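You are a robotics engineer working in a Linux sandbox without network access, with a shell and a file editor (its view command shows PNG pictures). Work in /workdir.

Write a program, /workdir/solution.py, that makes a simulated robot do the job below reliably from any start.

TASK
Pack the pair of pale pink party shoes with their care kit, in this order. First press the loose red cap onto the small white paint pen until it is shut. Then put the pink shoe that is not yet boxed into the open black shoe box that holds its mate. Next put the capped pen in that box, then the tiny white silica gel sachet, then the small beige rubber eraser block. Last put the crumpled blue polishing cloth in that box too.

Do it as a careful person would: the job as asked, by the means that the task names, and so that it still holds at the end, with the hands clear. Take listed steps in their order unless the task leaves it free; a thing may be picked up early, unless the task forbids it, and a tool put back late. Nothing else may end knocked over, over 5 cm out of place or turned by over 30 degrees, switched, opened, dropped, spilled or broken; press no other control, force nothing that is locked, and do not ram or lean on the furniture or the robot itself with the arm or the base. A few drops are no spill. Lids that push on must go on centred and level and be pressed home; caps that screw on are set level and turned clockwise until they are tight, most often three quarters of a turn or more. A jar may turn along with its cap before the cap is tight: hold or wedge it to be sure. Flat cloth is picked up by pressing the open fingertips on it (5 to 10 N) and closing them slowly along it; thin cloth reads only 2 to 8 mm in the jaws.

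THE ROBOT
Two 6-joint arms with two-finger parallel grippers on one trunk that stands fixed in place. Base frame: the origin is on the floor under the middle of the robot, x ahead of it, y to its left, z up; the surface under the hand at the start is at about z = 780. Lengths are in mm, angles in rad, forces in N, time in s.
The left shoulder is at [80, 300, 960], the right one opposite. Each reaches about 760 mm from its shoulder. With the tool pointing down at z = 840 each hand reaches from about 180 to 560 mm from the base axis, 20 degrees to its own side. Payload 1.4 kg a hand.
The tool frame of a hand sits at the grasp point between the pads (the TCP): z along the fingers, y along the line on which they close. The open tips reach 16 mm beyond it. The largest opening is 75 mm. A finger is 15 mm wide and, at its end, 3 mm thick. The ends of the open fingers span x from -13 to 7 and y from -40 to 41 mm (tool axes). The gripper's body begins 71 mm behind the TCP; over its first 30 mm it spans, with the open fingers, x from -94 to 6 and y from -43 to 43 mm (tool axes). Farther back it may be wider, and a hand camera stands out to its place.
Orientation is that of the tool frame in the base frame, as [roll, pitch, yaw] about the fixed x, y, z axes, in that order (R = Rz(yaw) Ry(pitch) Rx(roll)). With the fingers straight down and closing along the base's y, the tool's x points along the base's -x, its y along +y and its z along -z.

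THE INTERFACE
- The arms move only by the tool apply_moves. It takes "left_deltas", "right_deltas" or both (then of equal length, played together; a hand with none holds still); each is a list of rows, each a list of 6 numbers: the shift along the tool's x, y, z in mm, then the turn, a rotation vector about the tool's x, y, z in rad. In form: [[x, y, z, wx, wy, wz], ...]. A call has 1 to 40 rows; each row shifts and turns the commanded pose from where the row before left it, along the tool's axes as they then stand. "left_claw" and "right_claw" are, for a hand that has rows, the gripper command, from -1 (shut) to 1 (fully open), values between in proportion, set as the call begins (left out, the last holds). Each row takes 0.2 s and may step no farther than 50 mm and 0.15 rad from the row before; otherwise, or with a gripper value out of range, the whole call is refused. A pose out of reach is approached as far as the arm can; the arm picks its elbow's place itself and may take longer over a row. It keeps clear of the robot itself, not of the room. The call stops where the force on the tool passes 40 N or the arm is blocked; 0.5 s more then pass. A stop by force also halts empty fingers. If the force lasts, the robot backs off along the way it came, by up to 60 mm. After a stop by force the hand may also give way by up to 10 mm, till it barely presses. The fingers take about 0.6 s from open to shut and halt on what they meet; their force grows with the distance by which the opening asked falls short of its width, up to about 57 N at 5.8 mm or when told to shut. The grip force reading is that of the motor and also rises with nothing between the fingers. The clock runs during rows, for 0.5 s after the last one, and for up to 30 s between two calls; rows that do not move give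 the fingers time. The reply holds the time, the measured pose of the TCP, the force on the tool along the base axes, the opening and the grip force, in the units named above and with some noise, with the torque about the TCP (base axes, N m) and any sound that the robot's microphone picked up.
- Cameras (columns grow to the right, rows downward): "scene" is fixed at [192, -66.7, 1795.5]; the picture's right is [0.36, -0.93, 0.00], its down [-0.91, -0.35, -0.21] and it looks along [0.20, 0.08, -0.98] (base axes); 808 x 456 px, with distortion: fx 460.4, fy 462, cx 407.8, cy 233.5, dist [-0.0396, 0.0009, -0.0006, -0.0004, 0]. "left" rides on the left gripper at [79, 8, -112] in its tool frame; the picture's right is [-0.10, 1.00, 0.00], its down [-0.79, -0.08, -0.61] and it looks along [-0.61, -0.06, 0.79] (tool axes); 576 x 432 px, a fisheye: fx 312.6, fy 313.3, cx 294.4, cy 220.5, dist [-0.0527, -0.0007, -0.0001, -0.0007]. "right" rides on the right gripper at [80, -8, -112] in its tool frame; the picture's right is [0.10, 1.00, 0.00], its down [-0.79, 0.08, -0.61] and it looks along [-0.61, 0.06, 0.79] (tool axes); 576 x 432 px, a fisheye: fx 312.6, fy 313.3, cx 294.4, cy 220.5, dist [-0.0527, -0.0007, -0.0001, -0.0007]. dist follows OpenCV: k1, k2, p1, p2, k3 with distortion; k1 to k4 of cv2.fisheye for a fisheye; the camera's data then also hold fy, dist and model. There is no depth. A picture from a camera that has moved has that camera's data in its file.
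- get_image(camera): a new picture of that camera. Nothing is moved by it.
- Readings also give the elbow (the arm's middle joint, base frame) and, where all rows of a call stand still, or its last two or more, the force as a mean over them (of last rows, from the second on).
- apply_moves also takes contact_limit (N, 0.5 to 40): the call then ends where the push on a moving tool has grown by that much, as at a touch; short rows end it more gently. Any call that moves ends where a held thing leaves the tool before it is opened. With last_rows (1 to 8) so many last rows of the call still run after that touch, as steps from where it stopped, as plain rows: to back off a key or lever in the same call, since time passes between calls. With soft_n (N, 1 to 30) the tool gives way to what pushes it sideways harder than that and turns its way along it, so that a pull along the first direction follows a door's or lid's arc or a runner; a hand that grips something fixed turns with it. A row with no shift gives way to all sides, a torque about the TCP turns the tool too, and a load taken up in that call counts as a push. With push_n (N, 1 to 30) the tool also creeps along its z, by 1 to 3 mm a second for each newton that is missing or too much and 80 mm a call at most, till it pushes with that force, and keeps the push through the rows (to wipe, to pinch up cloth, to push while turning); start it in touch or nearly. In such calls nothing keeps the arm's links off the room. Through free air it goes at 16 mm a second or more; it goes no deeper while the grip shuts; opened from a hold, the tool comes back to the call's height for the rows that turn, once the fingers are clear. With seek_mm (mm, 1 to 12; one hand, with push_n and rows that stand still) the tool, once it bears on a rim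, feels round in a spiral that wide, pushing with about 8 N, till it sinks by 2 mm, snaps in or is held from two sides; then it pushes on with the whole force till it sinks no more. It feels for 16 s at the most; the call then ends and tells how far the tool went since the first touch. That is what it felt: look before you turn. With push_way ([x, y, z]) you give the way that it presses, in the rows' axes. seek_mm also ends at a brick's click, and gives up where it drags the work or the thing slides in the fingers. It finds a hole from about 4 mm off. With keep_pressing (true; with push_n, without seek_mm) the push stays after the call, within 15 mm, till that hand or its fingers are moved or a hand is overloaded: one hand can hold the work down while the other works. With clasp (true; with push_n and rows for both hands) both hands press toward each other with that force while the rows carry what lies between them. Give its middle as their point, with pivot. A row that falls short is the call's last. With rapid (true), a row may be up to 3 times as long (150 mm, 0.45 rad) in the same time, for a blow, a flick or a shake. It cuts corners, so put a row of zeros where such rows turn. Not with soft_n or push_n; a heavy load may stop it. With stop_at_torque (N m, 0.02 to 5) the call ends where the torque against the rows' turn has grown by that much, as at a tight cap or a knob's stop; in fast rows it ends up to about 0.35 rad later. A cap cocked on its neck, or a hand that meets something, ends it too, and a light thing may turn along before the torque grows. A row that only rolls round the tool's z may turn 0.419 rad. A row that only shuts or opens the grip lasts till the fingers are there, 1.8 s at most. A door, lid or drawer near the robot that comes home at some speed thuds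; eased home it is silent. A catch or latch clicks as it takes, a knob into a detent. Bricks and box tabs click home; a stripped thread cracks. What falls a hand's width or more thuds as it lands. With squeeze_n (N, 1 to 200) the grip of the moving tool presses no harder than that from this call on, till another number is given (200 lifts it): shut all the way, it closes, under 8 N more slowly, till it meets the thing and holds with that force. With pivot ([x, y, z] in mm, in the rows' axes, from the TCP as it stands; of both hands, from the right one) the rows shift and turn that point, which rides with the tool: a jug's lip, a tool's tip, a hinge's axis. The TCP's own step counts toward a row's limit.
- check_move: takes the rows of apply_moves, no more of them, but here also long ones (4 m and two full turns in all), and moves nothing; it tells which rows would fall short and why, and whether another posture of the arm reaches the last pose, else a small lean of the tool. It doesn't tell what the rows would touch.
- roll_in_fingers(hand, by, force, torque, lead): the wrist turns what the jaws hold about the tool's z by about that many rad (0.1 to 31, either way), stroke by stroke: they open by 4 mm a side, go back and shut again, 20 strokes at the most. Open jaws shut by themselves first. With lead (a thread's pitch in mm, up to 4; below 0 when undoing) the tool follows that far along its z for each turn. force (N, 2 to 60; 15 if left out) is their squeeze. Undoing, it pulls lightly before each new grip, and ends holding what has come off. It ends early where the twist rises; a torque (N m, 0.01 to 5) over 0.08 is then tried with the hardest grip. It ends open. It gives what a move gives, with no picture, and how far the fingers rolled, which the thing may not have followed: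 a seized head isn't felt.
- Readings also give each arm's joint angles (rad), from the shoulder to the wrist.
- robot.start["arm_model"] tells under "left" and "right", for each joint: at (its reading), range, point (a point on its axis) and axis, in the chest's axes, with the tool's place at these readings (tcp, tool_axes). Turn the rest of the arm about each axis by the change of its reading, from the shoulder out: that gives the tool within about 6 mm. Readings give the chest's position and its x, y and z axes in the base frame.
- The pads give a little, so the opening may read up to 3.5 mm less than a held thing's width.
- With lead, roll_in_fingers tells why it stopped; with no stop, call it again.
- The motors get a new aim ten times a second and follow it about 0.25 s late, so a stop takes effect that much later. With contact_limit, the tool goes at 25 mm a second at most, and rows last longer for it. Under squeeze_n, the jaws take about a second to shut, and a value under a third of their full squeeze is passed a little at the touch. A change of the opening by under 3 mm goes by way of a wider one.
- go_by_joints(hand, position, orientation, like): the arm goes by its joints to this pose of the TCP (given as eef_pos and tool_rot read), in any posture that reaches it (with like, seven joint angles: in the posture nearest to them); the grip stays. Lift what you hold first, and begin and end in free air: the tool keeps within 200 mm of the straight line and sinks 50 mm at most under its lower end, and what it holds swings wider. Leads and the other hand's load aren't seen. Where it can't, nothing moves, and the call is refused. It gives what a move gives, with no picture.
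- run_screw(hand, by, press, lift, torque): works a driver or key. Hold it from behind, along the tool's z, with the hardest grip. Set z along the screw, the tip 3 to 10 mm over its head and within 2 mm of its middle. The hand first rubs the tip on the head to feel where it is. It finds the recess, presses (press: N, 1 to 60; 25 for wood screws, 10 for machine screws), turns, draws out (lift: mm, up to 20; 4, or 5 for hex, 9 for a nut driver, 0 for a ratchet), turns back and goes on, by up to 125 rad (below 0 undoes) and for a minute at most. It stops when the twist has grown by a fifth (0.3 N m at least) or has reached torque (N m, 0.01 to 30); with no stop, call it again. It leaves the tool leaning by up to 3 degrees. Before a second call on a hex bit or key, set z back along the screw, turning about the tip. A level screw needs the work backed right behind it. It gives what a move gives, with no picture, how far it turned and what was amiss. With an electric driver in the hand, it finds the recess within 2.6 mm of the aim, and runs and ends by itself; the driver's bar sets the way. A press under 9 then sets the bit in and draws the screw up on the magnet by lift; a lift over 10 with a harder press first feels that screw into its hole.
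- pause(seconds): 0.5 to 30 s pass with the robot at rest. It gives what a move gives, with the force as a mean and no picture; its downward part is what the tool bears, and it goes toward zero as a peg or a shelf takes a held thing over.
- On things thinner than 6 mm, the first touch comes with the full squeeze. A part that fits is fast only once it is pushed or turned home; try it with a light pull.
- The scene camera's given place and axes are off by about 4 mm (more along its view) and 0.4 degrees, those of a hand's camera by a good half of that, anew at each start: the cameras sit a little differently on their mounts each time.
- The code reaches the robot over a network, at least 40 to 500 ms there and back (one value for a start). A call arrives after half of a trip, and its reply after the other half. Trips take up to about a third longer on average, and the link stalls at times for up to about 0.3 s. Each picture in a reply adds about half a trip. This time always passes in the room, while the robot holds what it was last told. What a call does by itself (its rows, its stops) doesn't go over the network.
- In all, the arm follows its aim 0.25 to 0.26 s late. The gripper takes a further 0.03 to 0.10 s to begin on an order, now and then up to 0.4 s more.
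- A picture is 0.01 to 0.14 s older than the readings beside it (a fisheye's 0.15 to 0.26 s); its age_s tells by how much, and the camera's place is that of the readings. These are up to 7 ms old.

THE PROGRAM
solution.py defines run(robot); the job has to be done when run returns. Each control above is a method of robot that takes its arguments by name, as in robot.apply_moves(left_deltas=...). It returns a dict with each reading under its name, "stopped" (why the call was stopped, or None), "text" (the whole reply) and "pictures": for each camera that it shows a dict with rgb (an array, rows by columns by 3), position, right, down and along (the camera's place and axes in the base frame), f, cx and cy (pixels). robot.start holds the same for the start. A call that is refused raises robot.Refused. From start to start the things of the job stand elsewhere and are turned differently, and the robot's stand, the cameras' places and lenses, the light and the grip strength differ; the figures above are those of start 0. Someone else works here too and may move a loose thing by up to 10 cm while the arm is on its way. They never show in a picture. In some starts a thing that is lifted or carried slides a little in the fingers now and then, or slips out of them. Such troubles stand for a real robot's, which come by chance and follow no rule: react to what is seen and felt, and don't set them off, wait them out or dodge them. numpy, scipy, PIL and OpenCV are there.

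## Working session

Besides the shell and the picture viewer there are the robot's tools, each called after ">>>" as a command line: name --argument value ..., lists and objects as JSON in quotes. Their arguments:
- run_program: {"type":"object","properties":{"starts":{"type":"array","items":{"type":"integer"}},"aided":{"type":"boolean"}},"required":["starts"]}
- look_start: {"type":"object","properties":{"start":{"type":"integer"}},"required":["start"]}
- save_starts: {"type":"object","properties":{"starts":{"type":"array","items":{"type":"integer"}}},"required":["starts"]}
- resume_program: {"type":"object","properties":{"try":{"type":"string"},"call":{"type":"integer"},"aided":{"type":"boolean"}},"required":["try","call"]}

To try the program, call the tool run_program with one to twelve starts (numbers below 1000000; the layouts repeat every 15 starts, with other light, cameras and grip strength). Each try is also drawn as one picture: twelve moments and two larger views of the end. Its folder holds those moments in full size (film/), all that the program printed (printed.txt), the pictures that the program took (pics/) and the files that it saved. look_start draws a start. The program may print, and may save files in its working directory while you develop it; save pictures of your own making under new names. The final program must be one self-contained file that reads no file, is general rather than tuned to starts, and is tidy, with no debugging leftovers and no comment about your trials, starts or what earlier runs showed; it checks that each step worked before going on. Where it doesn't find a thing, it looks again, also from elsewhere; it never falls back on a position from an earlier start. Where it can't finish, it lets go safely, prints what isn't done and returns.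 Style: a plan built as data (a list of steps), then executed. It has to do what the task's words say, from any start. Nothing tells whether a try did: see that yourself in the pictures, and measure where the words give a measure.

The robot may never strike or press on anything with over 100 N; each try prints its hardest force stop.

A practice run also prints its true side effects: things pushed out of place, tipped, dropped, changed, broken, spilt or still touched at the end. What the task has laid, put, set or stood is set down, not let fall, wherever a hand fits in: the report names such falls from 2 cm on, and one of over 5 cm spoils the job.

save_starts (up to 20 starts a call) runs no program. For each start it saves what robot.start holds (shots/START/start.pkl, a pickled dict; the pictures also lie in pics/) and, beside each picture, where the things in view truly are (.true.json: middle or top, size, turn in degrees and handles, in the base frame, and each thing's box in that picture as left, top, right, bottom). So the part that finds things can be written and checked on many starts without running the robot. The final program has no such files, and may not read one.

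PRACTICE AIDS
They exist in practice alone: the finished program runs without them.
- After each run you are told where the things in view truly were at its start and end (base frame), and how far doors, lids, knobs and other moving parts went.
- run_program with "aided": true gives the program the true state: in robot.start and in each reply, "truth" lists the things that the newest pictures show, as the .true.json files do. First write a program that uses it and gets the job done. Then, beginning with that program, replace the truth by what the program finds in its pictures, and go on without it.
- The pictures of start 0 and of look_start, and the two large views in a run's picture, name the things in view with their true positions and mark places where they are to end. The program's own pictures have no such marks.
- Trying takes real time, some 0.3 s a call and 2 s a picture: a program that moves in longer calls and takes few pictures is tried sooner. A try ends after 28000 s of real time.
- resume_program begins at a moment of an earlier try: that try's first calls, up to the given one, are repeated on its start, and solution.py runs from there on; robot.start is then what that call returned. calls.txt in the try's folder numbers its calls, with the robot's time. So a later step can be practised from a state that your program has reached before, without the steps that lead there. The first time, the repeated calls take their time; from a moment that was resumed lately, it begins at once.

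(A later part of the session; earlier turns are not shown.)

>>> run_program --starts '[1506,1521,1536,1551,1566,1581,1509,1524,1539,1504,1519,1500]' --aided true

```text
start 1506: the program ran to its end; ended at 57 s after 27 calls; force stops 0; side effects: none; picture: runs/046_start1506/film.png
truly, at the start (base frame, mm): paint pen middle [345.0, 138.0, 786.0], turned -88.0 degrees; right party shoe middle [399.0, -249.0, 836.0], turned 88.0 degrees; open shoe box top [411.0, -57.0, 783.0], turned -92.0 degrees; silica gel sachet middle [328.0, 201.0, 781.0], turned 96.0 degrees; crepe eraser middle [378.0, 83.0, 788.0], turned 160.0 degrees; polishing cloth middle [700.0, -207.0, 788.0], its own corners [[702.0, -128.0, 803.0], [617.0, -239.0, 781.0], [664.0, -252.0, 791.0], [763.0, -201.0, 799.0]], 94% lying open; pink right shoe ankle chain middle [444.0, -281.0, 831.0], turned to 0.0 degrees (shut -70.0, open 70.0); short end of the ankle strap middle [499.0, -263.0, 871.0]; shoe brush middle [372.0, -379.0, 796.0], turned 19.0 degrees; hollow toe form middle [346.0, -247.0, 801.0], turned 88.0 degrees; ankle strap middle [501.0, -233.0, 827.0]; worn insole middle [398.0, -413.0, 790.0], its own corners [[316.0, -395.0, 793.0], [298.0, -439.0, 790.0], [489.0, -403.0, 791.0], [494.0, -385.0, 786.0]], 100% lying open; foam half insole middle [523.0, -295.0, 784.0], its own corners [[474.0, -261.0, 783.0], [454.0, -299.0, 784.0], [575.0, -330.0, 784.0], [589.0, -292.0, 784.0]], 100% lying open; suede brush middle [464.0, -436.0, 790.0], turned 16.0 degrees; pink left shoe ankle chain middle [355.0, -119.0, 831.0], turned to 0.0 degrees (shut -70.0, open 70.0); ankle strap middle [336.0, -109.0, 847.0]
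truly, at the end (base frame, mm): paint pen middle [345.0, 138.0, 786.0], turned -88.0 degrees; right party shoe middle [413.0, -31.0, 845.0], turned 90.0 degrees; open shoe box top [411.0, -57.0, 783.0], turned -92.0 degrees; silica gel sachet middle [328.0, 201.0, 781.0], turned 96.0 degrees; crepe eraser middle [378.0, 83.0, 788.0], turned 160.0 degrees; polishing cloth middle [700.0, -207.0, 788.0], its own corners [[702.0, -128.0, 803.0], [617.0, -239.0, 781.0], [664.0, -252.0, 791.0], [763.0, -201.0, 799.0]], 94% lying open; lid of the front GOLD EU 36 box middle [339.0, 502.0, 938.0], turned -89.0 degrees; shoe box middle [339.0, 502.0, 910.0], turned -89.0 degrees; shoe box lid middle [335.0, 498.0, 850.0], turned -92.0 degrees; shoe box middle [335.0, 498.0, 822.0], turned -92.0 degrees; worn insole middle [398.0, -413.0, 790.0], its own corners [[316.0, -395.0, 793.0], [298.0, -439.0, 790.0], [489.0, -403.0, 791.0], [494.0, -385.0, 786.0]], 100% lying open; shoe box lid middle [382.0, -564.0, 850.0], turned -95.0 degrees; shoe brush middle [372.0, -379.0, 796.0], turned 19.0 degrees; shoe box middle [382.0, -564.0, 822.0], turned -95.0 degrees; suede brush middle [464.0, -436.0, 790.0], turned 16.0 degrees; ankle strap middle [334.0, -115.0, 847.0]
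truly, parts that move: pink right shoe ankle chain turns from -70 (shut) to 70 (open) degrees: 0 at the start, -70 to 1 on the way, 1 at the end; pink left shoe ankle chain turns from -70 (shut) to 70 (open) degrees: 0 at the start, 0 to 0 on the way, 0 at the end
Done

start 1521: the program ran to its end; ended at 62 s after 27 calls; force stops 0; side effects: none; picture: runs/046_start1521/film.png
truly, at the start (base frame, mm): paint pen middle [345.0, 138.0, 786.0], turned -88.0 degrees; right party shoe middle [399.0, -249.0, 836.0], turned 88.0 degrees; open shoe box top [411.0, -57.0, 783.0], turned -92.0 degrees; silica gel sachet middle [328.0, 201.0, 781.0], turned 96.0 degrees; crepe eraser middle [378.0, 83.0, 788.0], turned 160.0 degrees; polishing cloth middle [700.0, -207.0, 788.0], its own corners [[702.0, -128.0, 803.0], [617.0, -239.0, 781.0], [664.0, -252.0, 791.0], [763.0, -201.0, 799.0]], 94% lying open; pink right shoe ankle chain middle [444.0, -281.0, 831.0], turned to 0.0 degrees (shut -70.0, open 70.0); short end of the ankle strap middle [499.0, -263.0, 871.0]; shoe brush middle [372.0, -379.0, 796.0], turned 19.0 degrees; hollow toe form middle [346.0, -247.0, 801.0], turned 88.0 degrees; ankle strap middle [501.0, -233.0, 827.0]; worn insole middle [398.0, -413.0, 790.0], its own corners [[316.0, -395.0, 793.0], [298.0, -439.0, 790.0], [489.0, -403.0, 791.0], [494.0, -385.0, 786.0]], 100% lying open; foam half insole middle [523.0, -295.0, 784.0], its own corners [[474.0, -261.0, 783.0], [454.0, -299.0, 784.0], [575.0, -330.0, 784.0], [589.0, -292.0, 784.0]], 100% lying open; suede brush middle [464.0, -436.0, 790.0], turned 16.0 degrees; pink left shoe ankle chain middle [355.0, -119.0, 831.0], turned to 0.0 degrees (shut -70.0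, open 70.0); ankle strap middle [336.0, -109.0, 847.0]
truly, at the end (base frame, mm): paint pen middle [345.0, 138.0, 786.0], turned -88.0 degrees; right party shoe middle [417.0, -31.0, 845.0], turned 89.0 degrees; open shoe box top [411.0, -57.0, 783.0], turned -92.0 degrees; silica gel sachet middle [328.0, 201.0, 781.0], turned 96.0 degrees; crepe eraser middle [378.0, 83.0, 788.0], turned 160.0 degrees; polishing cloth middle [700.0, -207.0, 788.0], its own corners [[702.0, -128.0, 803.0], [617.0, -239.0, 781.0], [664.0, -252.0, 791.0], [763.0, -201.0, 799.0]], 94% lying open; lid of the front GOLD EU 36 box middle [339.0, 502.0, 938.0], turned -89.0 degrees; shoe box middle [339.0, 502.0, 910.0], turned -89.0 degrees; shoe box lid middle [335.0, 498.0, 850.0], turned -92.0 degrees; shoe box middle [335.0, 498.0, 822.0], turned -92.0 degrees; worn insole middle [398.0, -413.0, 790.0], its own corners [[316.0, -395.0, 793.0], [298.0, -439.0, 790.0], [489.0, -403.0, 791.0], [494.0, -385.0, 786.0]], 100% lying open; shoe brush middle [372.0, -379.0, 796.0], turned 19.0 degrees; shoe box lid middle [382.0, -564.0, 850.0], turned -95.0 degrees; shoe box middle [382.0, -564.0, 822.0], turned -95.0 degrees; suede brush middle [464.0, -436.0, 790.0], turned 16.0 degrees; ankle strap middle [335.0, -110.0, 847.0]
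truly, parts that move: pink right shoe ankle chain turns from -70 (shut) to 70 (open) degrees: 0 at the start, -70 to 4.8 on the way, 4.8 at the end; pink left shoe ankle chain turns from -70 (shut) to 70 (open) degrees: 0 at the start, 0 to 0 on the way, 0 at the end
Done

start 1536: the program ran to its end; ended at 58 s after 27 calls; force stops 0; side effects: open box was pushed out of place; shoe right is still touched; shoe right chain is still touched; picture: runs/046_start1536/film.png
truly, at the start (base frame, mm): paint pen middle [345.0, 138.0, 786.0], turned -88.0 degrees; right party shoe middle [399.0, -249.0, 836.0], turned 88.0 degrees; open shoe box top [411.0, -57.0, 783.0], turned -92.0 degrees; silica gel sachet middle [328.0, 201.0, 781.0], turned 96.0 degrees; crepe eraser middle [378.0, 83.0, 788.0], turned 160.0 degrees; polishing cloth middle [700.0, -207.0, 788.0], its own corners [[702.0, -128.0, 803.0], [617.0, -239.0, 781.0], [664.0, -252.0, 791.0], [763.0, -201.0, 799.0]], 94% lying open; pink right shoe ankle chain middle [444.0, -281.0, 831.0], turned to 0.0 degrees (shut -70.0, open 70.0); short end of the ankle strap middle [499.0, -263.0, 871.0]; shoe brush middle [372.0, -379.0, 796.0], turned 19.0 degrees; hollow toe form middle [346.0, -247.0, 801.0], turned 88.0 degrees; ankle strap middle [501.0, -233.0, 827.0]; worn insole middle [398.0, -413.0, 790.0], its own corners [[316.0, -395.0, 793.0], [298.0, -439.0, 790.0], [489.0, -403.0, 791.0], [494.0, -385.0, 786.0]], 100% lying open; foam half insole middle [523.0, -295.0, 784.0], its own corners [[474.0, -261.0, 783.0], [454.0, -299.0, 784.0], [575.0, -330.0, 784.0], [589.0, -292.0, 784.0]], 100% lying open; suede brush middle [464.0, -436.0, 790.0], turned 16.0 degrees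; pink left shoe ankle chain middle [355.0, -119.0, 831.0], turned to 0.0 degrees (shut -70.0, open 70.0); ankle strap middle [336.0, -109.0, 847.0]
truly, at the end (base frame, mm): paint pen middle [338.0, 195.0, 786.0], turned -90.0 degrees; right party shoe middle [401.0, -50.0, 894.0], turned 74.0 degrees; open shoe box top [451.0, 73.0, 783.0], turned -103.0 degrees; silica gel sachet middle [328.0, 212.0, 781.0], turned 90.0 degrees; crepe eraser middle [412.0, 191.0, 788.0], turned 167.0 degrees; polishing cloth middle [700.0, -207.0, 788.0], its own corners [[702.0, -128.0, 803.0], [617.0, -239.0, 781.0], [664.0, -252.0, 791.0], [763.0, -201.0, 799.0]], 94% lying open; short end of the ankle strap middle [505.0, -80.0, 908.0]; ankle strap middle [528.0, -64.0, 849.0]; pink right shoe ankle chain middle [434.0, -87.0, 886.0], turned to -70.0 degrees (shut -70.0, open 70.0); hollow toe form middle [486.0, 17.0, 806.0], turned -106.0 degrees; lid of the front GOLD EU 36 box middle [339.0, 502.0, 938.0], turned -89.0 degrees; tissue plug middle [465.0, 24.0, 799.0]; pink left shoe ankle chain middle [383.0, 14.0, 831.0], turned to -3.0 degrees (shut -70.0, open 70.0); marking chalk middle [604.0, -49.0, 784.0], turned -99.0 degrees; left party shoe middle [435.0, 32.0, 838.0], turned -106.0 degrees; shoe box middle [339.0, 502.0, 910.0], turned -89.0 degrees
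truly, parts that move: pink right shoe ankle chain turns from -70 (shut) to 70 (open) degrees: 0 at the start, -70 to 0 on the way, -70 at the end; pink left shoe ankle chain turns from -70 (shut) to 70 (open) degrees: 0 at the start, -3 to 0.3 on the way, -3 at the end

start 1551: the program ran to its end; ended at 52 s after 27 calls; force stops 0; side effects: none; picture: runs/046_start1551/film.png
truly, at the start (base frame, mm): paint pen middle [345.0, 138.0, 786.0], turned -88.0 degrees; right party shoe middle [399.0, -249.0, 836.0], turned 88.0 degrees; open shoe box top [411.0, -57.0, 783.0], turned -92.0 degrees; silica gel sachet middle [328.0, 201.0, 781.0], turned 96.0 degrees; crepe eraser middle [378.0, 83.0, 788.0], turned 160.0 degrees; polishing cloth middle [700.0, -207.0, 788.0], its own corners [[702.0, -128.0, 803.0], [617.0, -239.0, 781.0], [664.0, -252.0, 791.0], [763.0, -201.0, 799.0]], 94% lying open; pink right shoe ankle chain middle [444.0, -281.0, 831.0], turned to 0.0 degrees (shut -70.0, open 70.0); short end of the ankle strap middle [499.0, -263.0, 871.0]; shoe brush middle [372.0, -379.0, 796.0], turned 19.0 degrees; hollow toe form middle [346.0, -247.0, 801.0], turned 88.0 degrees; ankle strap middle [501.0, -233.0, 827.0]; worn insole middle [398.0, -413.0, 790.0], its own corners [[316.0, -395.0, 793.0], [298.0, -439.0, 790.0], [489.0, -403.0, 791.0], [494.0, -385.0, 786.0]], 100% lying open; foam half insole middle [523.0, -295.0, 784.0], its own corners [[474.0, -261.0, 783.0], [454.0, -299.0, 784.0], [575.0, -330.0, 784.0], [589.0, -292.0, 784.0]], 100% lying open; suede brush middle [464.0, -436.0, 790.0], turned 16.0 degrees; pink left shoe ankle chain middle [355.0, -119.0, 831.0], turned to 0.0 degrees (shut -70.0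, open 70.0); ankle strap middle [336.0, -109.0, 847.0]
truly, at the end (base frame, mm): paint pen middle [345.0, 138.0, 786.0], turned -88.0 degrees; right party shoe middle [409.0, -29.0, 845.0], turned 87.0 degrees; open shoe box top [411.0, -57.0, 783.0], turned -92.0 degrees; silica gel sachet middle [328.0, 201.0, 781.0], turned 96.0 degrees; crepe eraser middle [378.0, 83.0, 788.0], turned 160.0 degrees; polishing cloth middle [700.0, -207.0, 788.0], its own corners [[702.0, -128.0, 803.0], [617.0, -239.0, 781.0], [664.0, -252.0, 791.0], [763.0, -201.0, 799.0]], 94% lying open; lid of the front GOLD EU 36 box middle [339.0, 502.0, 938.0], turned -89.0 degrees; shoe box middle [339.0, 502.0, 910.0], turned -89.0 degrees; shoe box lid middle [335.0, 498.0, 850.0], turned -92.0 degrees; shoe box middle [335.0, 498.0, 822.0], turned -92.0 degrees; worn insole middle [398.0, -413.0, 790.0], its own corners [[316.0, -395.0, 793.0], [298.0, -439.0, 790.0], [489.0, -403.0, 791.0], [494.0, -385.0, 786.0]], 100% lying open; shoe box lid middle [382.0, -564.0, 850.0], turned -95.0 degrees; shoe brush middle [372.0, -379.0, 796.0], turned 19.0 degrees; shoe box middle [382.0, -564.0, 822.0], turned -95.0 degrees; suede brush middle [464.0, -436.0, 790.0], turned 16.0 degrees; ankle strap middle [335.0, -114.0, 847.0]
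truly, parts that move: pink right shoe ankle chain turns from -70 (shut) to 70 (open) degrees: 0 at the start, -70 to 0 on the way, -1.9 at the end; pink left shoe ankle chain turns from -70 (shut) to 70 (open) degrees: 0 at the start, 0 to 0.3 on the way, 0.3 at the end
Done

start 1566: the program ran to its end; ended at 55 s after 27 calls; force stops 0; side effects: none; picture: runs/046_start1566/film.png
truly, at the start (base frame, mm): paint pen middle [345.0, 138.0, 786.0], turned -88.0 degrees; right party shoe middle [399.0, -249.0, 836.0], turned 88.0 degrees; open shoe box top [411.0, -57.0, 783.0], turned -92.0 degrees; silica gel sachet middle [328.0, 201.0, 781.0], turned 96.0 degrees; crepe eraser middle [378.0, 83.0, 788.0], turned 160.0 degrees; polishing cloth middle [700.0, -207.0, 788.0], its own corners [[702.0, -128.0, 803.0], [617.0, -239.0, 781.0], [664.0, -252.0, 791.0], [763.0, -201.0, 799.0]], 94% lying open; pink right shoe ankle chain middle [444.0, -281.0, 831.0], turned to 0.0 degrees (shut -70.0, open 70.0); short end of the ankle strap middle [499.0, -263.0, 871.0]; shoe brush middle [372.0, -379.0, 796.0], turned 19.0 degrees; hollow toe form middle [346.0, -247.0, 801.0], turned 88.0 degrees; ankle strap middle [501.0, -233.0, 827.0]; worn insole middle [398.0, -413.0, 790.0], its own corners [[316.0, -395.0, 793.0], [298.0, -439.0, 790.0], [489.0, -403.0, 791.0], [494.0, -385.0, 786.0]], 100% lying open; foam half insole middle [523.0, -295.0, 784.0], its own corners [[474.0, -261.0, 783.0], [454.0, -299.0, 784.0], [575.0, -330.0, 784.0], [589.0, -292.0, 784.0]], 100% lying open; suede brush middle [464.0, -436.0, 790.0], turned 16.0 degrees; pink left shoe ankle chain middle [355.0, -119.0, 831.0], turned to 0.0 degrees (shut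 -70.0, open 70.0); ankle strap middle [336.0, -109.0, 847.0]
truly, at the end (base frame, mm): paint pen middle [345.0, 138.0, 786.0], turned -88.0 degrees; right party shoe middle [414.0, -31.0, 844.0], turned 88.0 degrees; open shoe box top [411.0, -57.0, 783.0], turned -92.0 degrees; silica gel sachet middle [328.0, 201.0, 781.0], turned 96.0 degrees; crepe eraser middle [378.0, 83.0, 788.0], turned 160.0 degrees; polishing cloth middle [700.0, -207.0, 788.0], its own corners [[702.0, -128.0, 803.0], [617.0, -239.0, 781.0], [664.0, -252.0, 791.0], [763.0, -201.0, 799.0]], 94% lying open; lid of the front GOLD EU 36 box middle [339.0, 502.0, 938.0], turned -89.0 degrees; shoe box middle [339.0, 502.0, 910.0], turned -89.0 degrees; shoe box lid middle [335.0, 498.0, 850.0], turned -92.0 degrees; shoe box middle [335.0, 498.0, 822.0], turned -92.0 degrees; worn insole middle [398.0, -413.0, 790.0], its own corners [[316.0, -395.0, 793.0], [298.0, -439.0, 790.0], [489.0, -403.0, 791.0], [494.0, -385.0, 786.0]], 100% lying open; shoe box lid middle [382.0, -564.0, 850.0], turned -95.0 degrees; shoe brush middle [372.0, -379.0, 796.0], turned 19.0 degrees; shoe box middle [382.0, -564.0, 822.0], turned -95.0 degrees; suede brush middle [464.0, -436.0, 790.0], turned 16.0 degrees; ankle strap middle [335.0, -113.0, 847.0]
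truly, parts that move: pink right shoe ankle chain turns from -70 (shut) to 70 (open) degrees: 0 at the start, -70 to 7.6 on the way, 7.6 at the end; pink left shoe ankle chain turns from -70 (shut) to 70 (open) degrees: 0 at the start, 0 to 0 on the way, 0 at the end
Done

start 1581: the program ran to its end; ended at 55 s after 27 calls; force stops 0; side effects: none; picture: runs/046_start1581/film.png
truly, at the start (base frame, mm): paint pen middle [345.0, 138.0, 786.0], turned -88.0 degrees; right party shoe middle [399.0, -249.0, 836.0], turned 88.0 degrees; open shoe box top [411.0, -57.0, 783.0], turned -92.0 degrees; silica gel sachet middle [328.0, 201.0, 781.0], turned 96.0 degrees; crepe eraser middle [378.0, 83.0, 788.0], turned 160.0 degrees; polishing cloth middle [700.0, -207.0, 788.0], its own corners [[702.0, -128.0, 803.0], [617.0, -239.0, 781.0], [664.0, -252.0, 791.0], [763.0, -201.0, 799.0]], 94% lying open; pink right shoe ankle chain middle [444.0, -281.0, 831.0], turned to 0.0 degrees (shut -70.0, open 70.0); short end of the ankle strap middle [499.0, -263.0, 871.0]; shoe brush middle [372.0, -379.0, 796.0], turned 19.0 degrees; hollow toe form middle [346.0, -247.0, 801.0], turned 88.0 degrees; ankle strap middle [501.0, -233.0, 827.0]; worn insole middle [398.0, -413.0, 790.0], its own corners [[316.0, -395.0, 793.0], [298.0, -439.0, 790.0], [489.0, -403.0, 791.0], [494.0, -385.0, 786.0]], 100% lying open; foam half insole middle [523.0, -295.0, 784.0], its own corners [[474.0, -261.0, 783.0], [454.0, -299.0, 784.0], [575.0, -330.0, 784.0], [589.0, -292.0, 784.0]], 100% lying open; suede brush middle [464.0, -436.0, 790.0], turned 16.0 degrees; pink left shoe ankle chain middle [355.0, -119.0, 831.0], turned to 0.0 degrees (shut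 -70.0, open 70.0); ankle strap middle [336.0, -109.0, 847.0]
truly, at the end (base frame, mm): paint pen middle [345.0, 138.0, 786.0], turned -88.0 degrees; right party shoe middle [413.0, -32.0, 845.0], turned 87.0 degrees; open shoe box top [411.0, -57.0, 783.0], turned -92.0 degrees; silica gel sachet middle [328.0, 201.0, 781.0], turned 96.0 degrees; crepe eraser middle [378.0, 83.0, 788.0], turned 160.0 degrees; polishing cloth middle [700.0, -207.0, 788.0], its own corners [[702.0, -128.0, 803.0], [617.0, -239.0, 781.0], [664.0, -252.0, 791.0], [763.0, -201.0, 799.0]], 94% lying open; lid of the front GOLD EU 36 box middle [339.0, 502.0, 938.0], turned -89.0 degrees; shoe box middle [339.0, 502.0, 910.0], turned -89.0 degrees; shoe box lid middle [335.0, 498.0, 850.0], turned -92.0 degrees; shoe box middle [335.0, 498.0, 822.0], turned -92.0 degrees; shoe box lid middle [382.0, -564.0, 850.0], turned -95.0 degrees; worn insole middle [398.0, -413.0, 790.0], its own corners [[316.0, -395.0, 793.0], [298.0, -439.0, 790.0], [489.0, -403.0, 791.0], [494.0, -385.0, 786.0]], 100% lying open; shoe brush middle [372.0, -379.0, 796.0], turned 19.0 degrees; shoe box middle [382.0, -564.0, 822.0], turned -95.0 degrees; suede brush middle [464.0, -436.0, 790.0], turned 16.0 degrees; ankle strap middle [334.0, -117.0, 847.0]
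truly, parts that move: pink right shoe ankle chain turns from -70 (shut) to 70 (open) degrees: 0 at the start, -70 to 0 on the way, -1 at the end; pink left shoe ankle chain turns from -70 (shut) to 70 (open) degrees: 0 at the start, 0 to 0 on the way, 0 at the end
Done

start 1509: the program ran to its end; ended at 57 s after 27 calls; force stops 0; side effects: none; picture: runs/046_start1509/film.png
truly, at the start (base frame, mm): paint pen middle [345.0, 188.0, 786.0], turned -88.0 degrees; right party shoe middle [344.0, -153.0, 834.0], turned 88.0 degrees; open shoe box top [411.0, -7.0, 783.0], turned -92.0 degrees; silica gel sachet middle [585.0, 283.0, 781.0], turned -39.0 degrees; crepe eraser middle [525.0, 199.0, 788.0], turned -23.0 degrees; polishing cloth middle [700.0, -157.0, 788.0], its own corners [[702.0, -78.0, 803.0], [617.0, -189.0, 781.0], [664.0, -202.0, 791.0], [763.0, -151.0, 799.0]], 94% lying open; shoe brush middle [372.0, -328.0, 796.0], turned 20.0 degrees; worn insole middle [398.0, -363.0, 790.0], its own corners [[316.0, -345.0, 793.0], [298.0, -389.0, 790.0], [489.0, -353.0, 791.0], [494.0, -335.0, 786.0]], 100% lying open; pink right shoe ankle chain middle [388.0, -185.0, 827.0], turned to 0.0 degrees (shut -70.0, open 70.0); short end of the ankle strap middle [445.0, -168.0, 866.0]; suede brush middle [464.0, -386.0, 790.0], turned 16.0 degrees; foam half insole middle [503.0, -246.0, 784.0], its own corners [[454.0, -213.0, 784.0], [434.0, -250.0, 784.0], [555.0, -281.0, 784.0], [569.0, -243.0, 784.0]], 100% lying open; ankle strap middle [412.0, -133.0, 841.0]; pen cap middle [310.0, 171.0, 796.0], turned -90.0 degrees; hollow toe form middle [291.0, -151.0, 801.0], turned 88.0 degrees; shoe box lid middle [382.0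, -514.0, 850.0], turned -95.0 degrees
truly, at the end (base frame, mm): paint pen middle [345.0, 188.0, 786.0], turned -88.0 degrees; right party shoe middle [413.0, 18.0, 846.0], turned 86.0 degrees; open shoe box top [411.0, -7.0, 783.0], turned -92.0 degrees; silica gel sachet middle [585.0, 283.0, 781.0], turned -39.0 degrees; crepe eraser middle [525.0, 199.0, 788.0], turned -23.0 degrees; polishing cloth middle [700.0, -157.0, 788.0], its own corners [[702.0, -78.0, 803.0], [617.0, -189.0, 781.0], [664.0, -202.0, 791.0], [763.0, -151.0, 799.0]], 94% lying open; lid of the front GOLD EU 36 box middle [339.0, 552.0, 938.0], turned -89.0 degrees; shoe box middle [339.0, 552.0, 910.0], turned -89.0 degrees; shoe box lid middle [382.0, -514.0, 850.0], turned -95.0 degrees; shoe box lid middle [335.0, 548.0, 850.0], turned -92.0 degrees; worn insole middle [398.0, -363.0, 790.0], its own corners [[316.0, -345.0, 793.0], [298.0, -389.0, 790.0], [489.0, -353.0, 791.0], [494.0, -335.0, 786.0]], 100% lying open; shoe brush middle [372.0, -328.0, 796.0], turned 20.0 degrees; shoe box middle [382.0, -514.0, 822.0], turned -95.0 degrees; shoe box middle [335.0, 548.0, 822.0], turned -92.0 degrees; suede brush middle [464.0, -386.0, 790.0], turned 16.0 degrees; pen cap middle [310.0, 171.0, 796.0], turned -90.0 degrees
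truly, parts that move: pink right shoe ankle chain turns from -70 (shut) to 70 (open) degrees: 0 at the start, -70 to 10.9 on the way, 10.9 at the end; pink left shoe ankle chain turns from -70 (shut) to 70 (open) degrees: 0 at the start, -0.5 to 0.3 on the way, -0.2 at the end
Done

start 1524: the program ran to its end; ended at 54 s after 27 calls; force stops 0; side effects: none; picture: runs/046_start1524/film.png
truly, at the start (base frame, mm): paint pen middle [345.0, 188.0, 786.0], turned -88.0 degrees; right party shoe middle [344.0, -153.0, 834.0], turned 88.0 degrees; open shoe box top [411.0, -7.0, 783.0], turned -92.0 degrees; silica gel sachet middle [585.0, 283.0, 781.0], turned -39.0 degrees; crepe eraser middle [525.0, 199.0, 788.0], turned -23.0 degrees; polishing cloth middle [700.0, -157.0, 788.0], its own corners [[702.0, -78.0, 803.0], [617.0, -189.0, 781.0], [664.0, -202.0, 791.0], [763.0, -151.0, 799.0]], 94% lying open; shoe brush middle [372.0, -328.0, 796.0], turned 20.0 degrees; worn insole middle [398.0, -363.0, 790.0], its own corners [[316.0, -345.0, 793.0], [298.0, -389.0, 790.0], [489.0, -353.0, 791.0], [494.0, -335.0, 786.0]], 100% lying open; pink right shoe ankle chain middle [388.0, -185.0, 827.0], turned to 0.0 degrees (shut -70.0, open 70.0); short end of the ankle strap middle [445.0, -168.0, 866.0]; suede brush middle [464.0, -386.0, 790.0], turned 16.0 degrees; foam half insole middle [503.0, -246.0, 784.0], its own corners [[454.0, -213.0, 784.0], [434.0, -250.0, 784.0], [555.0, -281.0, 784.0], [569.0, -243.0, 784.0]], 100% lying open; ankle strap middle [412.0, -133.0, 841.0]; pen cap middle [310.0, 171.0, 796.0], turned -90.0 degrees; hollow toe form middle [291.0, -151.0, 801.0], turned 88.0 degrees; shoe box lid middle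 [382.0, -514.0, 850.0], turned -95.0 degrees
truly, at the end (base frame, mm): paint pen middle [345.0, 188.0, 786.0], turned -88.0 degrees; right party shoe middle [419.0, 23.0, 847.0], turned 85.0 degrees; open shoe box top [411.0, -7.0, 783.0], turned -92.0 degrees; silica gel sachet middle [585.0, 283.0, 781.0], turned -39.0 degrees; crepe eraser middle [525.0, 199.0, 788.0], turned -23.0 degrees; polishing cloth middle [700.0, -157.0, 788.0], its own corners [[702.0, -78.0, 803.0], [617.0, -189.0, 781.0], [664.0, -202.0, 791.0], [763.0, -151.0, 799.0]], 94% lying open; lid of the front GOLD EU 36 box middle [339.0, 552.0, 938.0], turned -89.0 degrees; shoe box middle [339.0, 552.0, 910.0], turned -89.0 degrees; shoe box lid middle [382.0, -514.0, 850.0], turned -95.0 degrees; shoe box lid middle [335.0, 548.0, 850.0], turned -92.0 degrees; worn insole middle [398.0, -363.0, 790.0], its own corners [[316.0, -345.0, 793.0], [298.0, -389.0, 790.0], [489.0, -353.0, 791.0], [494.0, -335.0, 786.0]], 100% lying open; shoe brush middle [372.0, -328.0, 796.0], turned 20.0 degrees; shoe box middle [382.0, -514.0, 822.0], turned -95.0 degrees; shoe box middle [335.0, 548.0, 822.0], turned -92.0 degrees; suede brush middle [464.0, -386.0, 790.0], turned 16.0 degrees; pen cap middle [310.0, 171.0, 796.0], turned -90.0 degrees
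truly, parts that move: pink right shoe ankle chain turns from -70 (shut) to 70 (open) degrees: 0 at the start, -70 to 0 on the way, -5.2 at the end; pink left shoe ankle chain turns from -70 (shut) to 70 (open) degrees: 0 at the start, 0 to 0.6 on the way, 0.6 at the end
Done

start 1539: the program ran to its end; ended at 59 s after 27 calls; force stops 0; side effects: none; picture: runs/046_start1539/film.png
truly, at the start (base frame, mm): paint pen middle [345.0, 188.0, 786.0], turned -88.0 degrees; right party shoe middle [344.0, -153.0, 834.0], turned 88.0 degrees; open shoe box top [411.0, -7.0, 783.0], turned -92.0 degrees; silica gel sachet middle [585.0, 283.0, 781.0], turned -39.0 degrees; crepe eraser middle [525.0, 199.0, 788.0], turned -23.0 degrees; polishing cloth middle [700.0, -157.0, 788.0], its own corners [[702.0, -78.0, 803.0], [617.0, -189.0, 781.0], [664.0, -202.0, 791.0], [763.0, -151.0, 799.0]], 94% lying open; shoe brush middle [372.0, -328.0, 796.0], turned 20.0 degrees; worn insole middle [398.0, -363.0, 790.0], its own corners [[316.0, -345.0, 793.0], [298.0, -389.0, 790.0], [489.0, -353.0, 791.0], [494.0, -335.0, 786.0]], 100% lying open; pink right shoe ankle chain middle [388.0, -185.0, 827.0], turned to 0.0 degrees (shut -70.0, open 70.0); short end of the ankle strap middle [445.0, -168.0, 866.0]; suede brush middle [464.0, -386.0, 790.0], turned 16.0 degrees; foam half insole middle [503.0, -246.0, 784.0], its own corners [[454.0, -213.0, 784.0], [434.0, -250.0, 784.0], [555.0, -281.0, 784.0], [569.0, -243.0, 784.0]], 100% lying open; ankle strap middle [412.0, -133.0, 841.0]; pen cap middle [310.0, 171.0, 796.0], turned -90.0 degrees; hollow toe form middle [291.0, -151.0, 801.0], turned 88.0 degrees; shoe box lid middle [382.0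, -514.0, 850.0], turned -95.0 degrees
truly, at the end (base frame, mm): paint pen middle [345.0, 188.0, 786.0], turned -88.0 degrees; right party shoe middle [416.0, 20.0, 845.0], turned 84.0 degrees; open shoe box top [411.0, -7.0, 783.0], turned -92.0 degrees; silica gel sachet middle [585.0, 283.0, 781.0], turned -39.0 degrees; crepe eraser middle [525.0, 199.0, 788.0], turned -23.0 degrees; polishing cloth middle [700.0, -157.0, 788.0], its own corners [[702.0, -78.0, 803.0], [617.0, -189.0, 781.0], [664.0, -202.0, 791.0], [763.0, -151.0, 799.0]], 94% lying open; lid of the front GOLD EU 36 box middle [339.0, 552.0, 938.0], turned -89.0 degrees; shoe box middle [339.0, 552.0, 910.0], turned -89.0 degrees; shoe box lid middle [382.0, -514.0, 850.0], turned -95.0 degrees; shoe box lid middle [335.0, 548.0, 850.0], turned -92.0 degrees; worn insole middle [398.0, -363.0, 790.0], its own corners [[316.0, -345.0, 793.0], [298.0, -389.0, 790.0], [489.0, -353.0, 791.0], [494.0, -335.0, 786.0]], 100% lying open; shoe brush middle [372.0, -328.0, 796.0], turned 20.0 degrees; shoe box middle [382.0, -514.0, 822.0], turned -95.0 degrees; shoe box middle [335.0, 548.0, 822.0], turned -92.0 degrees; suede brush middle [464.0, -386.0, 790.0], turned 16.0 degrees; pen cap middle [310.0, 171.0, 796.0], turned -90.0 degrees
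truly, parts that move: pink right shoe ankle chain turns from -70 (shut) to 70 (open) degrees: 0 at the start, -70 to 11.4 on the way, 7.6 at the end; pink left shoe ankle chain turns from -70 (shut) to 70 (open) degrees: 0 at the start, 0 to 0.3 on the way, 0.3 at the end
Done

start 1504: the program ran to its end; ended at 57 s after 27 calls; force stops 0; side effects: none; picture: runs/046_start1504/film.png
truly, at the start (base frame, mm): paint pen middle [345.0, 138.0, 786.0], turned -88.0 degrees; right party shoe middle [379.0, -220.0, 834.0], turned -98.0 degrees; open shoe box top [411.0, -57.0, 783.0], turned -92.0 degrees; silica gel sachet middle [512.0, 283.0, 781.0], turned -104.0 degrees; crepe eraser middle [487.0, 166.0, 788.0], turned -4.0 degrees; polishing cloth middle [700.0, -207.0, 788.0], its own corners [[702.0, -128.0, 803.0], [617.0, -239.0, 781.0], [664.0, -252.0, 791.0], [763.0, -201.0, 799.0]], 94% lying open; shoe brush middle [372.0, -378.0, 796.0], turned 20.0 degrees; hollow toe form middle [432.0, -227.0, 801.0], turned -98.0 degrees; foam half insole middle [503.0, -296.0, 784.0], its own corners [[454.0, -263.0, 784.0], [434.0, -300.0, 784.0], [555.0, -331.0, 784.0], [569.0, -293.0, 784.0]], 100% lying open; pink right shoe ankle chain middle [338.0, -184.0, 827.0], turned to 0.0 degrees (shut -70.0, open 70.0); worn insole middle [398.0, -413.0, 790.0], its own corners [[316.0, -395.0, 793.0], [298.0, -439.0, 790.0], [489.0, -403.0, 791.0], [494.0, -385.0, 786.0]], 100% lying open; ankle strap middle [279.0, -230.0, 823.0]; short end of the ankle strap middle [281.0, -194.0, 866.0]; suede brush middle [464.0, -436.0, 790.0], turned 16.0 degrees; pink left shoe ankle chain middle [355.0, -119.0, 831.0], turned to 0.0 degrees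 (shut -70.0, open 70.0); ankle strap middle [336.0, -109.0, 847.0]
truly, at the end (base frame, mm): paint pen middle [345.0, 138.0, 786.0], turned -88.0 degrees; right party shoe middle [407.0, -22.0, 841.0], turned -92.0 degrees; open shoe box top [411.0, -57.0, 783.0], turned -92.0 degrees; silica gel sachet middle [512.0, 283.0, 781.0], turned -104.0 degrees; crepe eraser middle [487.0, 166.0, 788.0], turned -4.0 degrees; polishing cloth middle [700.0, -207.0, 788.0], its own corners [[702.0, -128.0, 803.0], [617.0, -239.0, 781.0], [664.0, -252.0, 791.0], [763.0, -201.0, 799.0]], 94% lying open; lid of the front GOLD EU 36 box middle [339.0, 502.0, 938.0], turned -89.0 degrees; shoe box middle [339.0, 502.0, 910.0], turned -89.0 degrees; shoe box lid middle [335.0, 498.0, 850.0], turned -92.0 degrees; shoe box middle [335.0, 498.0, 822.0], turned -92.0 degrees; worn insole middle [398.0, -413.0, 790.0], its own corners [[316.0, -395.0, 793.0], [298.0, -439.0, 790.0], [489.0, -403.0, 791.0], [494.0, -385.0, 786.0]], 100% lying open; shoe brush middle [372.0, -378.0, 796.0], turned 20.0 degrees; shoe box lid middle [382.0, -564.0, 850.0], turned -95.0 degrees; shoe box middle [382.0, -564.0, 822.0], turned -95.0 degrees; suede brush middle [464.0, -436.0, 790.0], turned 16.0 degrees; ankle strap middle [335.0, -114.0, 847.0]
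truly, parts that move: pink right shoe ankle chain turns from -70 (shut) to 70 (open) degrees: 0 at the start, -70 to 0 on the way, -4.1 at the end; pink left shoe ankle chain turns from -70 (shut) to 70 (open) degrees: 0 at the start, 0 to 0.3 on the way, 0.3 at the end
Done

start 1519: the program ran to its end; ended at 56 s after 27 calls; force stops 0; side effects: none; picture: runs/046_start1519/film.png
truly, at the start (base frame, mm): paint pen middle [345.0, 138.0, 786.0], turned -88.0 degrees; right party shoe middle [379.0, -220.0, 834.0], turned -98.0 degrees; open shoe box top [411.0, -57.0, 783.0], turned -92.0 degrees; silica gel sachet middle [512.0, 283.0, 781.0], turned -104.0 degrees; crepe eraser middle [487.0, 166.0, 788.0], turned -4.0 degrees; polishing cloth middle [700.0, -207.0, 788.0], its own corners [[702.0, -128.0, 803.0], [617.0, -239.0, 781.0], [664.0, -252.0, 791.0], [763.0, -201.0, 799.0]], 94% lying open; shoe brush middle [372.0, -378.0, 796.0], turned 20.0 degrees; hollow toe form middle [432.0, -227.0, 801.0], turned -98.0 degrees; foam half insole middle [503.0, -296.0, 784.0], its own corners [[454.0, -263.0, 784.0], [434.0, -300.0, 784.0], [555.0, -331.0, 784.0], [569.0, -293.0, 784.0]], 100% lying open; pink right shoe ankle chain middle [338.0, -184.0, 827.0], turned to 0.0 degrees (shut -70.0, open 70.0); worn insole middle [398.0, -413.0, 790.0], its own corners [[316.0, -395.0, 793.0], [298.0, -439.0, 790.0], [489.0, -403.0, 791.0], [494.0, -385.0, 786.0]], 100% lying open; ankle strap middle [279.0, -230.0, 823.0]; short end of the ankle strap middle [281.0, -194.0, 866.0]; suede brush middle [464.0, -436.0, 790.0], turned 16.0 degrees; pink left shoe ankle chain middle [355.0, -119.0, 831.0], turned to 0.0 degrees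 (shut -70.0, open 70.0); ankle strap middle [336.0, -109.0, 847.0]
truly, at the end (base frame, mm): paint pen middle [345.0, 138.0, 786.0], turned -88.0 degrees; right party shoe middle [409.0, -18.0, 842.0], turned -91.0 degrees; open shoe box top [411.0, -57.0, 783.0], turned -92.0 degrees; silica gel sachet middle [512.0, 283.0, 781.0], turned -104.0 degrees; crepe eraser middle [487.0, 166.0, 788.0], turned -4.0 degrees; polishing cloth middle [700.0, -207.0, 788.0], its own corners [[702.0, -128.0, 803.0], [617.0, -239.0, 781.0], [664.0, -252.0, 791.0], [763.0, -201.0, 799.0]], 94% lying open; lid of the front GOLD EU 36 box middle [339.0, 502.0, 938.0], turned -89.0 degrees; shoe box middle [339.0, 502.0, 910.0], turned -89.0 degrees; shoe box lid middle [335.0, 498.0, 850.0], turned -92.0 degrees; shoe box middle [335.0, 498.0, 822.0], turned -92.0 degrees; worn insole middle [398.0, -413.0, 790.0], its own corners [[316.0, -395.0, 793.0], [298.0, -439.0, 790.0], [489.0, -403.0, 791.0], [494.0, -385.0, 786.0]], 100% lying open; shoe brush middle [372.0, -378.0, 796.0], turned 20.0 degrees; shoe box lid middle [382.0, -564.0, 850.0], turned -95.0 degrees; shoe box middle [382.0, -564.0, 822.0], turned -95.0 degrees; suede brush middle [464.0, -436.0, 790.0], turned 16.0 degrees; ankle strap middle [335.0, -114.0, 847.0]
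truly, parts that move: pink right shoe ankle chain turns from -70 (shut) to 70 (open) degrees: 0 at the start, -70 to 0.9 on the way, -9.9 at the end; pink left shoe ankle chain turns from -70 (shut) to 70 (open) degrees: 0 at the start, -0.3 to 0.1 on the way, 0.1 at the end
Done

start 1500: the program ran to its end; ended at 62 s after 27 calls; force stops 0; side effects: none; picture: runs/046_start1500/film.png
truly, at the start (base frame, mm): paint pen middle [345.0, 188.0, 786.0], turned -88.0 degrees; right party shoe middle [340.0, -188.0, 834.0], turned 95.0 degrees; open shoe box top [411.0, -7.0, 783.0], turned -92.0 degrees; silica gel sachet middle [542.0, 241.0, 781.0], turned 73.0 degrees; crepe eraser middle [508.0, 179.0, 788.0], turned -18.0 degrees; polishing cloth middle [700.0, -157.0, 788.0], its own corners [[702.0, -78.0, 803.0], [617.0, -189.0, 781.0], [664.0, -202.0, 791.0], [763.0, -151.0, 799.0]], 94% lying open; shoe brush middle [372.0, -328.0, 796.0], turned 20.0 degrees; pink right shoe ankle chain middle [387.0, -215.0, 827.0], turned to 0.0 degrees (shut -70.0, open 70.0); worn insole middle [398.0, -363.0, 790.0], its own corners [[316.0, -345.0, 793.0], [298.0, -389.0, 790.0], [489.0, -353.0, 791.0], [494.0, -335.0, 786.0]], 100% lying open; short end of the ankle strap middle [441.0, -189.0, 865.0]; ankle strap middle [404.0, -161.0, 841.0]; suede brush middle [464.0, -386.0, 790.0], turned 16.0 degrees; foam half insole middle [503.0, -246.0, 784.0], its own corners [[454.0, -213.0, 784.0], [434.0, -250.0, 784.0], [555.0, -281.0, 784.0], [569.0, -243.0, 784.0]], 100% lying open; hollow toe form middle [286.0, -193.0, 801.0], turned 95.0 degrees; pen cap middle [310.0, 171.0, 796.0], turned -90.0 degrees; shoe box lid middle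 [382.0, -514.0, 850.0], turned -95.0 degrees
truly, at the end (base frame, mm): paint pen middle [345.0, 188.0, 786.0], turned -88.0 degrees; right party shoe middle [414.0, 23.0, 845.0], turned 86.0 degrees; open shoe box top [411.0, -7.0, 783.0], turned -92.0 degrees; silica gel sachet middle [542.0, 241.0, 781.0], turned 73.0 degrees; crepe eraser middle [508.0, 179.0, 788.0], turned -18.0 degrees; polishing cloth middle [700.0, -157.0, 788.0], its own corners [[702.0, -78.0, 803.0], [617.0, -189.0, 781.0], [664.0, -202.0, 791.0], [763.0, -151.0, 799.0]], 94% lying open; lid of the front GOLD EU 36 box middle [339.0, 552.0, 938.0], turned -89.0 degrees; shoe box middle [339.0, 552.0, 910.0], turned -89.0 degrees; shoe box lid middle [382.0, -514.0, 850.0], turned -95.0 degrees; shoe box lid middle [335.0, 548.0, 850.0], turned -92.0 degrees; worn insole middle [398.0, -363.0, 790.0], its own corners [[316.0, -345.0, 793.0], [298.0, -389.0, 790.0], [489.0, -353.0, 791.0], [494.0, -335.0, 786.0]], 100% lying open; shoe box middle [382.0, -514.0, 822.0], turned -95.0 degrees; shoe box middle [335.0, 548.0, 822.0], turned -92.0 degrees; shoe brush middle [372.0, -328.0, 796.0], turned 20.0 degrees; suede brush middle [464.0, -386.0, 790.0], turned 16.0 degrees; pen cap middle [310.0, 171.0, 796.0], turned -90.0 degrees
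truly, parts that move: pink right shoe ankle chain turns from -70 (shut) to 70 (open) degrees: 0 at the start, -70 to 9 on the way, 9 at the end; pink left shoe ankle chain turns from -70 (shut) to 70 (open) degrees: 0 at the start, 0 to 0.4 on the way, 0.4 at the end
Done
```

```bash
cd /workdir; python3 sh.py 046; python3 gr.py 046; for d in runs/046_*; do echo $d $(grep -c "place r" $d/log.txt) $(grep "strap tip" $d/log.txt | tail -6 | sed -e 's/.*tip//' -e 's/mid.*age//' -e 's/  */ /g' -e 's/\.//g') $(grep ">>\|PIERCED\|real\|!!" $d/log.txt | cut -c11-); done
```

```text
046_start1500 g180 shoe [2, 33, 845, 85, 6] -> [3, 30, 845, 86, 4] -> [3, 30, 845, 86, 4] lagz [-0.4, 3.4, 9.0] box moves 0 0  mate -3 -33 -7d
046_start1504 g0 shoe [-5, 40, 845, -90, 2] -> [-4, 35, 841, -92, 7] -> [-4, 35, 841, -92, 7] lagz [0.3, -0.2, 3.9] box moves 0 0  mate -7 -37 -6d
046_start1506 g180 shoe [-1, 29, 850, 88, 5] -> [2, 27, 845, 90, 2] -> [2, 27, 845, 90, 2] lagz [1.7, -0.8, 9.1] box moves 0 0  mate -4 -39 -5d
046_start1509 g180 shoe [0, 35, 849, 85, 8] -> [2, 25, 846, 86, 5] -> [2, 25, 846, 86, 5] lagz [-0.1, 0.6, 8.5] box moves 0 0  mate -4 -32 -8d
046_start1519 g0 shoe [0, 40, 843, -90, 3] -> [0, 40, 843, -90, 3] -> [0, 40, 843, -90, 3] lagz [0.4, 0.5, 7.3] box moves 0 0  mate -5 -37 -7d
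046_start1521 g180 shoe [3, 34, 850, 87, 5] -> [6, 26, 845, 89, 5] -> [6, 26, 845, 89, 5] lagz [1.7, 2.7, 8.8] box moves 0 0  mate -3 -38 -5d
046_start1524 g180 shoe [5, 30, 850, 86, 7] -> [8, 30, 847, 85, 9] -> [8, 30, 847, 85, 9] lagz [2.0, 2.2, 10.5] box moves 0 0  mate -4 -32 -8d
046_start1539 g180 shoe [3, 32, 849, 84, 8] -> [5, 29, 846, 84, 7] -> [5, 29, 846, 84, 7] lagz [2.2, 0.4, 8.0] box moves 0 0  mate -4 -35 -7d
046_start1551 g180 shoe [-4, 30, 848, 86, 4] -> [-2, 28, 845, 87, 2] -> [-2, 28, 845, 87, 2] lagz [-4.3, -0.1, 7.6] box moves 0 0  mate -4 -37 -6d
046_start1566 g180 shoe [1, 30, 849, 86, 4] -> [3, 26, 844, 88, 4] -> [3, 26, 844, 88, 4] lagz [0.9, 0.6, 7.5] box moves 0 0  mate -4 -36 -5d
046_start1581 g180 shoe [0, 28, 848, 86, 4] -> [2, 25, 845, 87, 2] -> [2, 25, 845, 87, 2] lagz [1.5, 0.4, 8.0] box moves 0 0  mate -2 -38 -5d
046_start1500 L0 g180 heel moved along 1 side 0 dyaw -1.0 yaw err 1 lag [-1.1 -0.6  0. ] w 58.3
046_start1504 L4 g0 heel moved along -2 side -2 dyaw 4.0 yaw err 2 lag [ 0.2 -1.  -0.5] w 55.4
046_start1506 L6 g180 heel moved along 0 side 0 dyaw 0.0 yaw err 1 lag [-1.4  0.9  0.7] w 57.0
046_start1509 L9 g180 heel moved along 1 side -4 dyaw -1.0 yaw err 2 lag [ 0.  -1.   1.9] w 56.6
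046_start1519 L4 g0 heel moved along -2 side -0 dyaw 3.0 yaw err 3 lag [-1.1 -0.4 -0.6] w 55.4
046_start1521 L6 g180 heel moved along 0 side -3 dyaw 0.0 yaw err 1 lag [-2.6 -0.7 -1.9] w 56.8
046_start1524 L9 g180 heel moved along 0 side -1 dyaw -1.0 yaw err 2 lag [-2.6 -0.7 -1.9] w 57.1
046_start1536 L6 g180 heel moved along 0 side 0 dyaw 0.0 yaw err 1 lag [-0.5  0.3  0. ] w 56.8
046_start1539 L9 g180 heel moved along 0 side -2 dyaw -2.0 yaw err 2 lag [-0.6 -1.3 -0.6] w 56.7
046_start1551 L6 g180 heel moved along -1 side -3 dyaw 0.0 yaw err 2 lag [ 0.  -0.3  1.4] w 56.9
046_start1566 L6 g180 heel moved along 0 side 0 dyaw 0.0 yaw err 2 lag [0.5 0.2 0.9] w 57.0
046_start1581 L6 g180 heel moved along 0 side 0 dyaw 0.0 yaw err 1 lag [-0.7  0.5  0.7] w 57.2
runs/046_start1500 3 [406 10 855] 0 [414 18 843] 0 [412 27 826] 0 [412 31 815] 0 [412 32 809] 0 [413 25 809] 0 >> Done real 286
runs/046_start1504 3 [346 -70 838] 0 [361 -73 830] 0 [361 -73 830] 1 [394 -76 808] 0 [404 -75 802] 0 [377 -58 796] 0 >> Done real 282
runs/046_start1506 3 [506 -90 823] 0 [504 -67 790] 0 [501 -67 790] 0 [497 -67 792] 0 [489 -61 792] 0 [499 -47 795] 0 >> Done real 335
runs/046_start1509 3 [466 1 815] 0 [471 16 804] 0 [473 27 791] 0 [473 20 790] 0 [472 19 792] 0 [462 24 792] 0 >> Done real 325
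runs/046_start1519 3 [289 -33 819] 0 [295 -28 793] 0 [295 -27 789] 0 [301 -30 793] 0 [301 -30 800] 0 [301 -26 796] 0 >> Done real 276
runs/046_start1521 3 [498 -86 812] 0 [508 -73 792] 0 [501 -66 792] 0 [496 -62 798] 0 [491 -57 804] 0 [494 -48 802] 0 >> Done real 320
runs/046_start1524 3 [465 -13 823] 0 [474 12 812] 0 [474 29 796] 0 [476 28 787] 0 [475 27 789] 0 [479 34 790] 0 >> Done real 330
runs/046_start1536 4 [ 505 -105 799] 0 [524 -99 783] 0 [ 526 -104 782] 0 [525 -92 782] 0 [ 505 -101 786] 0 [526 -63 775] 0 PIERCED
runs/046_start1539 3 [418 26 865] 0 [419 36 849] 0 [416 47 836] 0 [418 51 817] 0 [420 54 808] 0 [463 45 793] 0 >> Done real 344
runs/046_start1551 3 [510 -91 811] 0 [503 -73 788] 0 [495 -76 786] 0 [493 -72 788] 0 [487 -68 789] 0 [489 -69 791] 0 >> Done real 295
runs/046_start1566 3 [512 -98 809] 0 [529 -74 793] 0 [529 -78 795] 0 [528 -82 796] 0 [529 -83 795] 0 [528 -82 794] 0 >> Done real 291
runs/046_start1581 3 [509 -95 816] 0 [502 -81 788] 0 [499 -76 787] 0 [492 -71 791] 0 [486 -65 795] 0 [498 -58 800] 0 >> Done real 324
```

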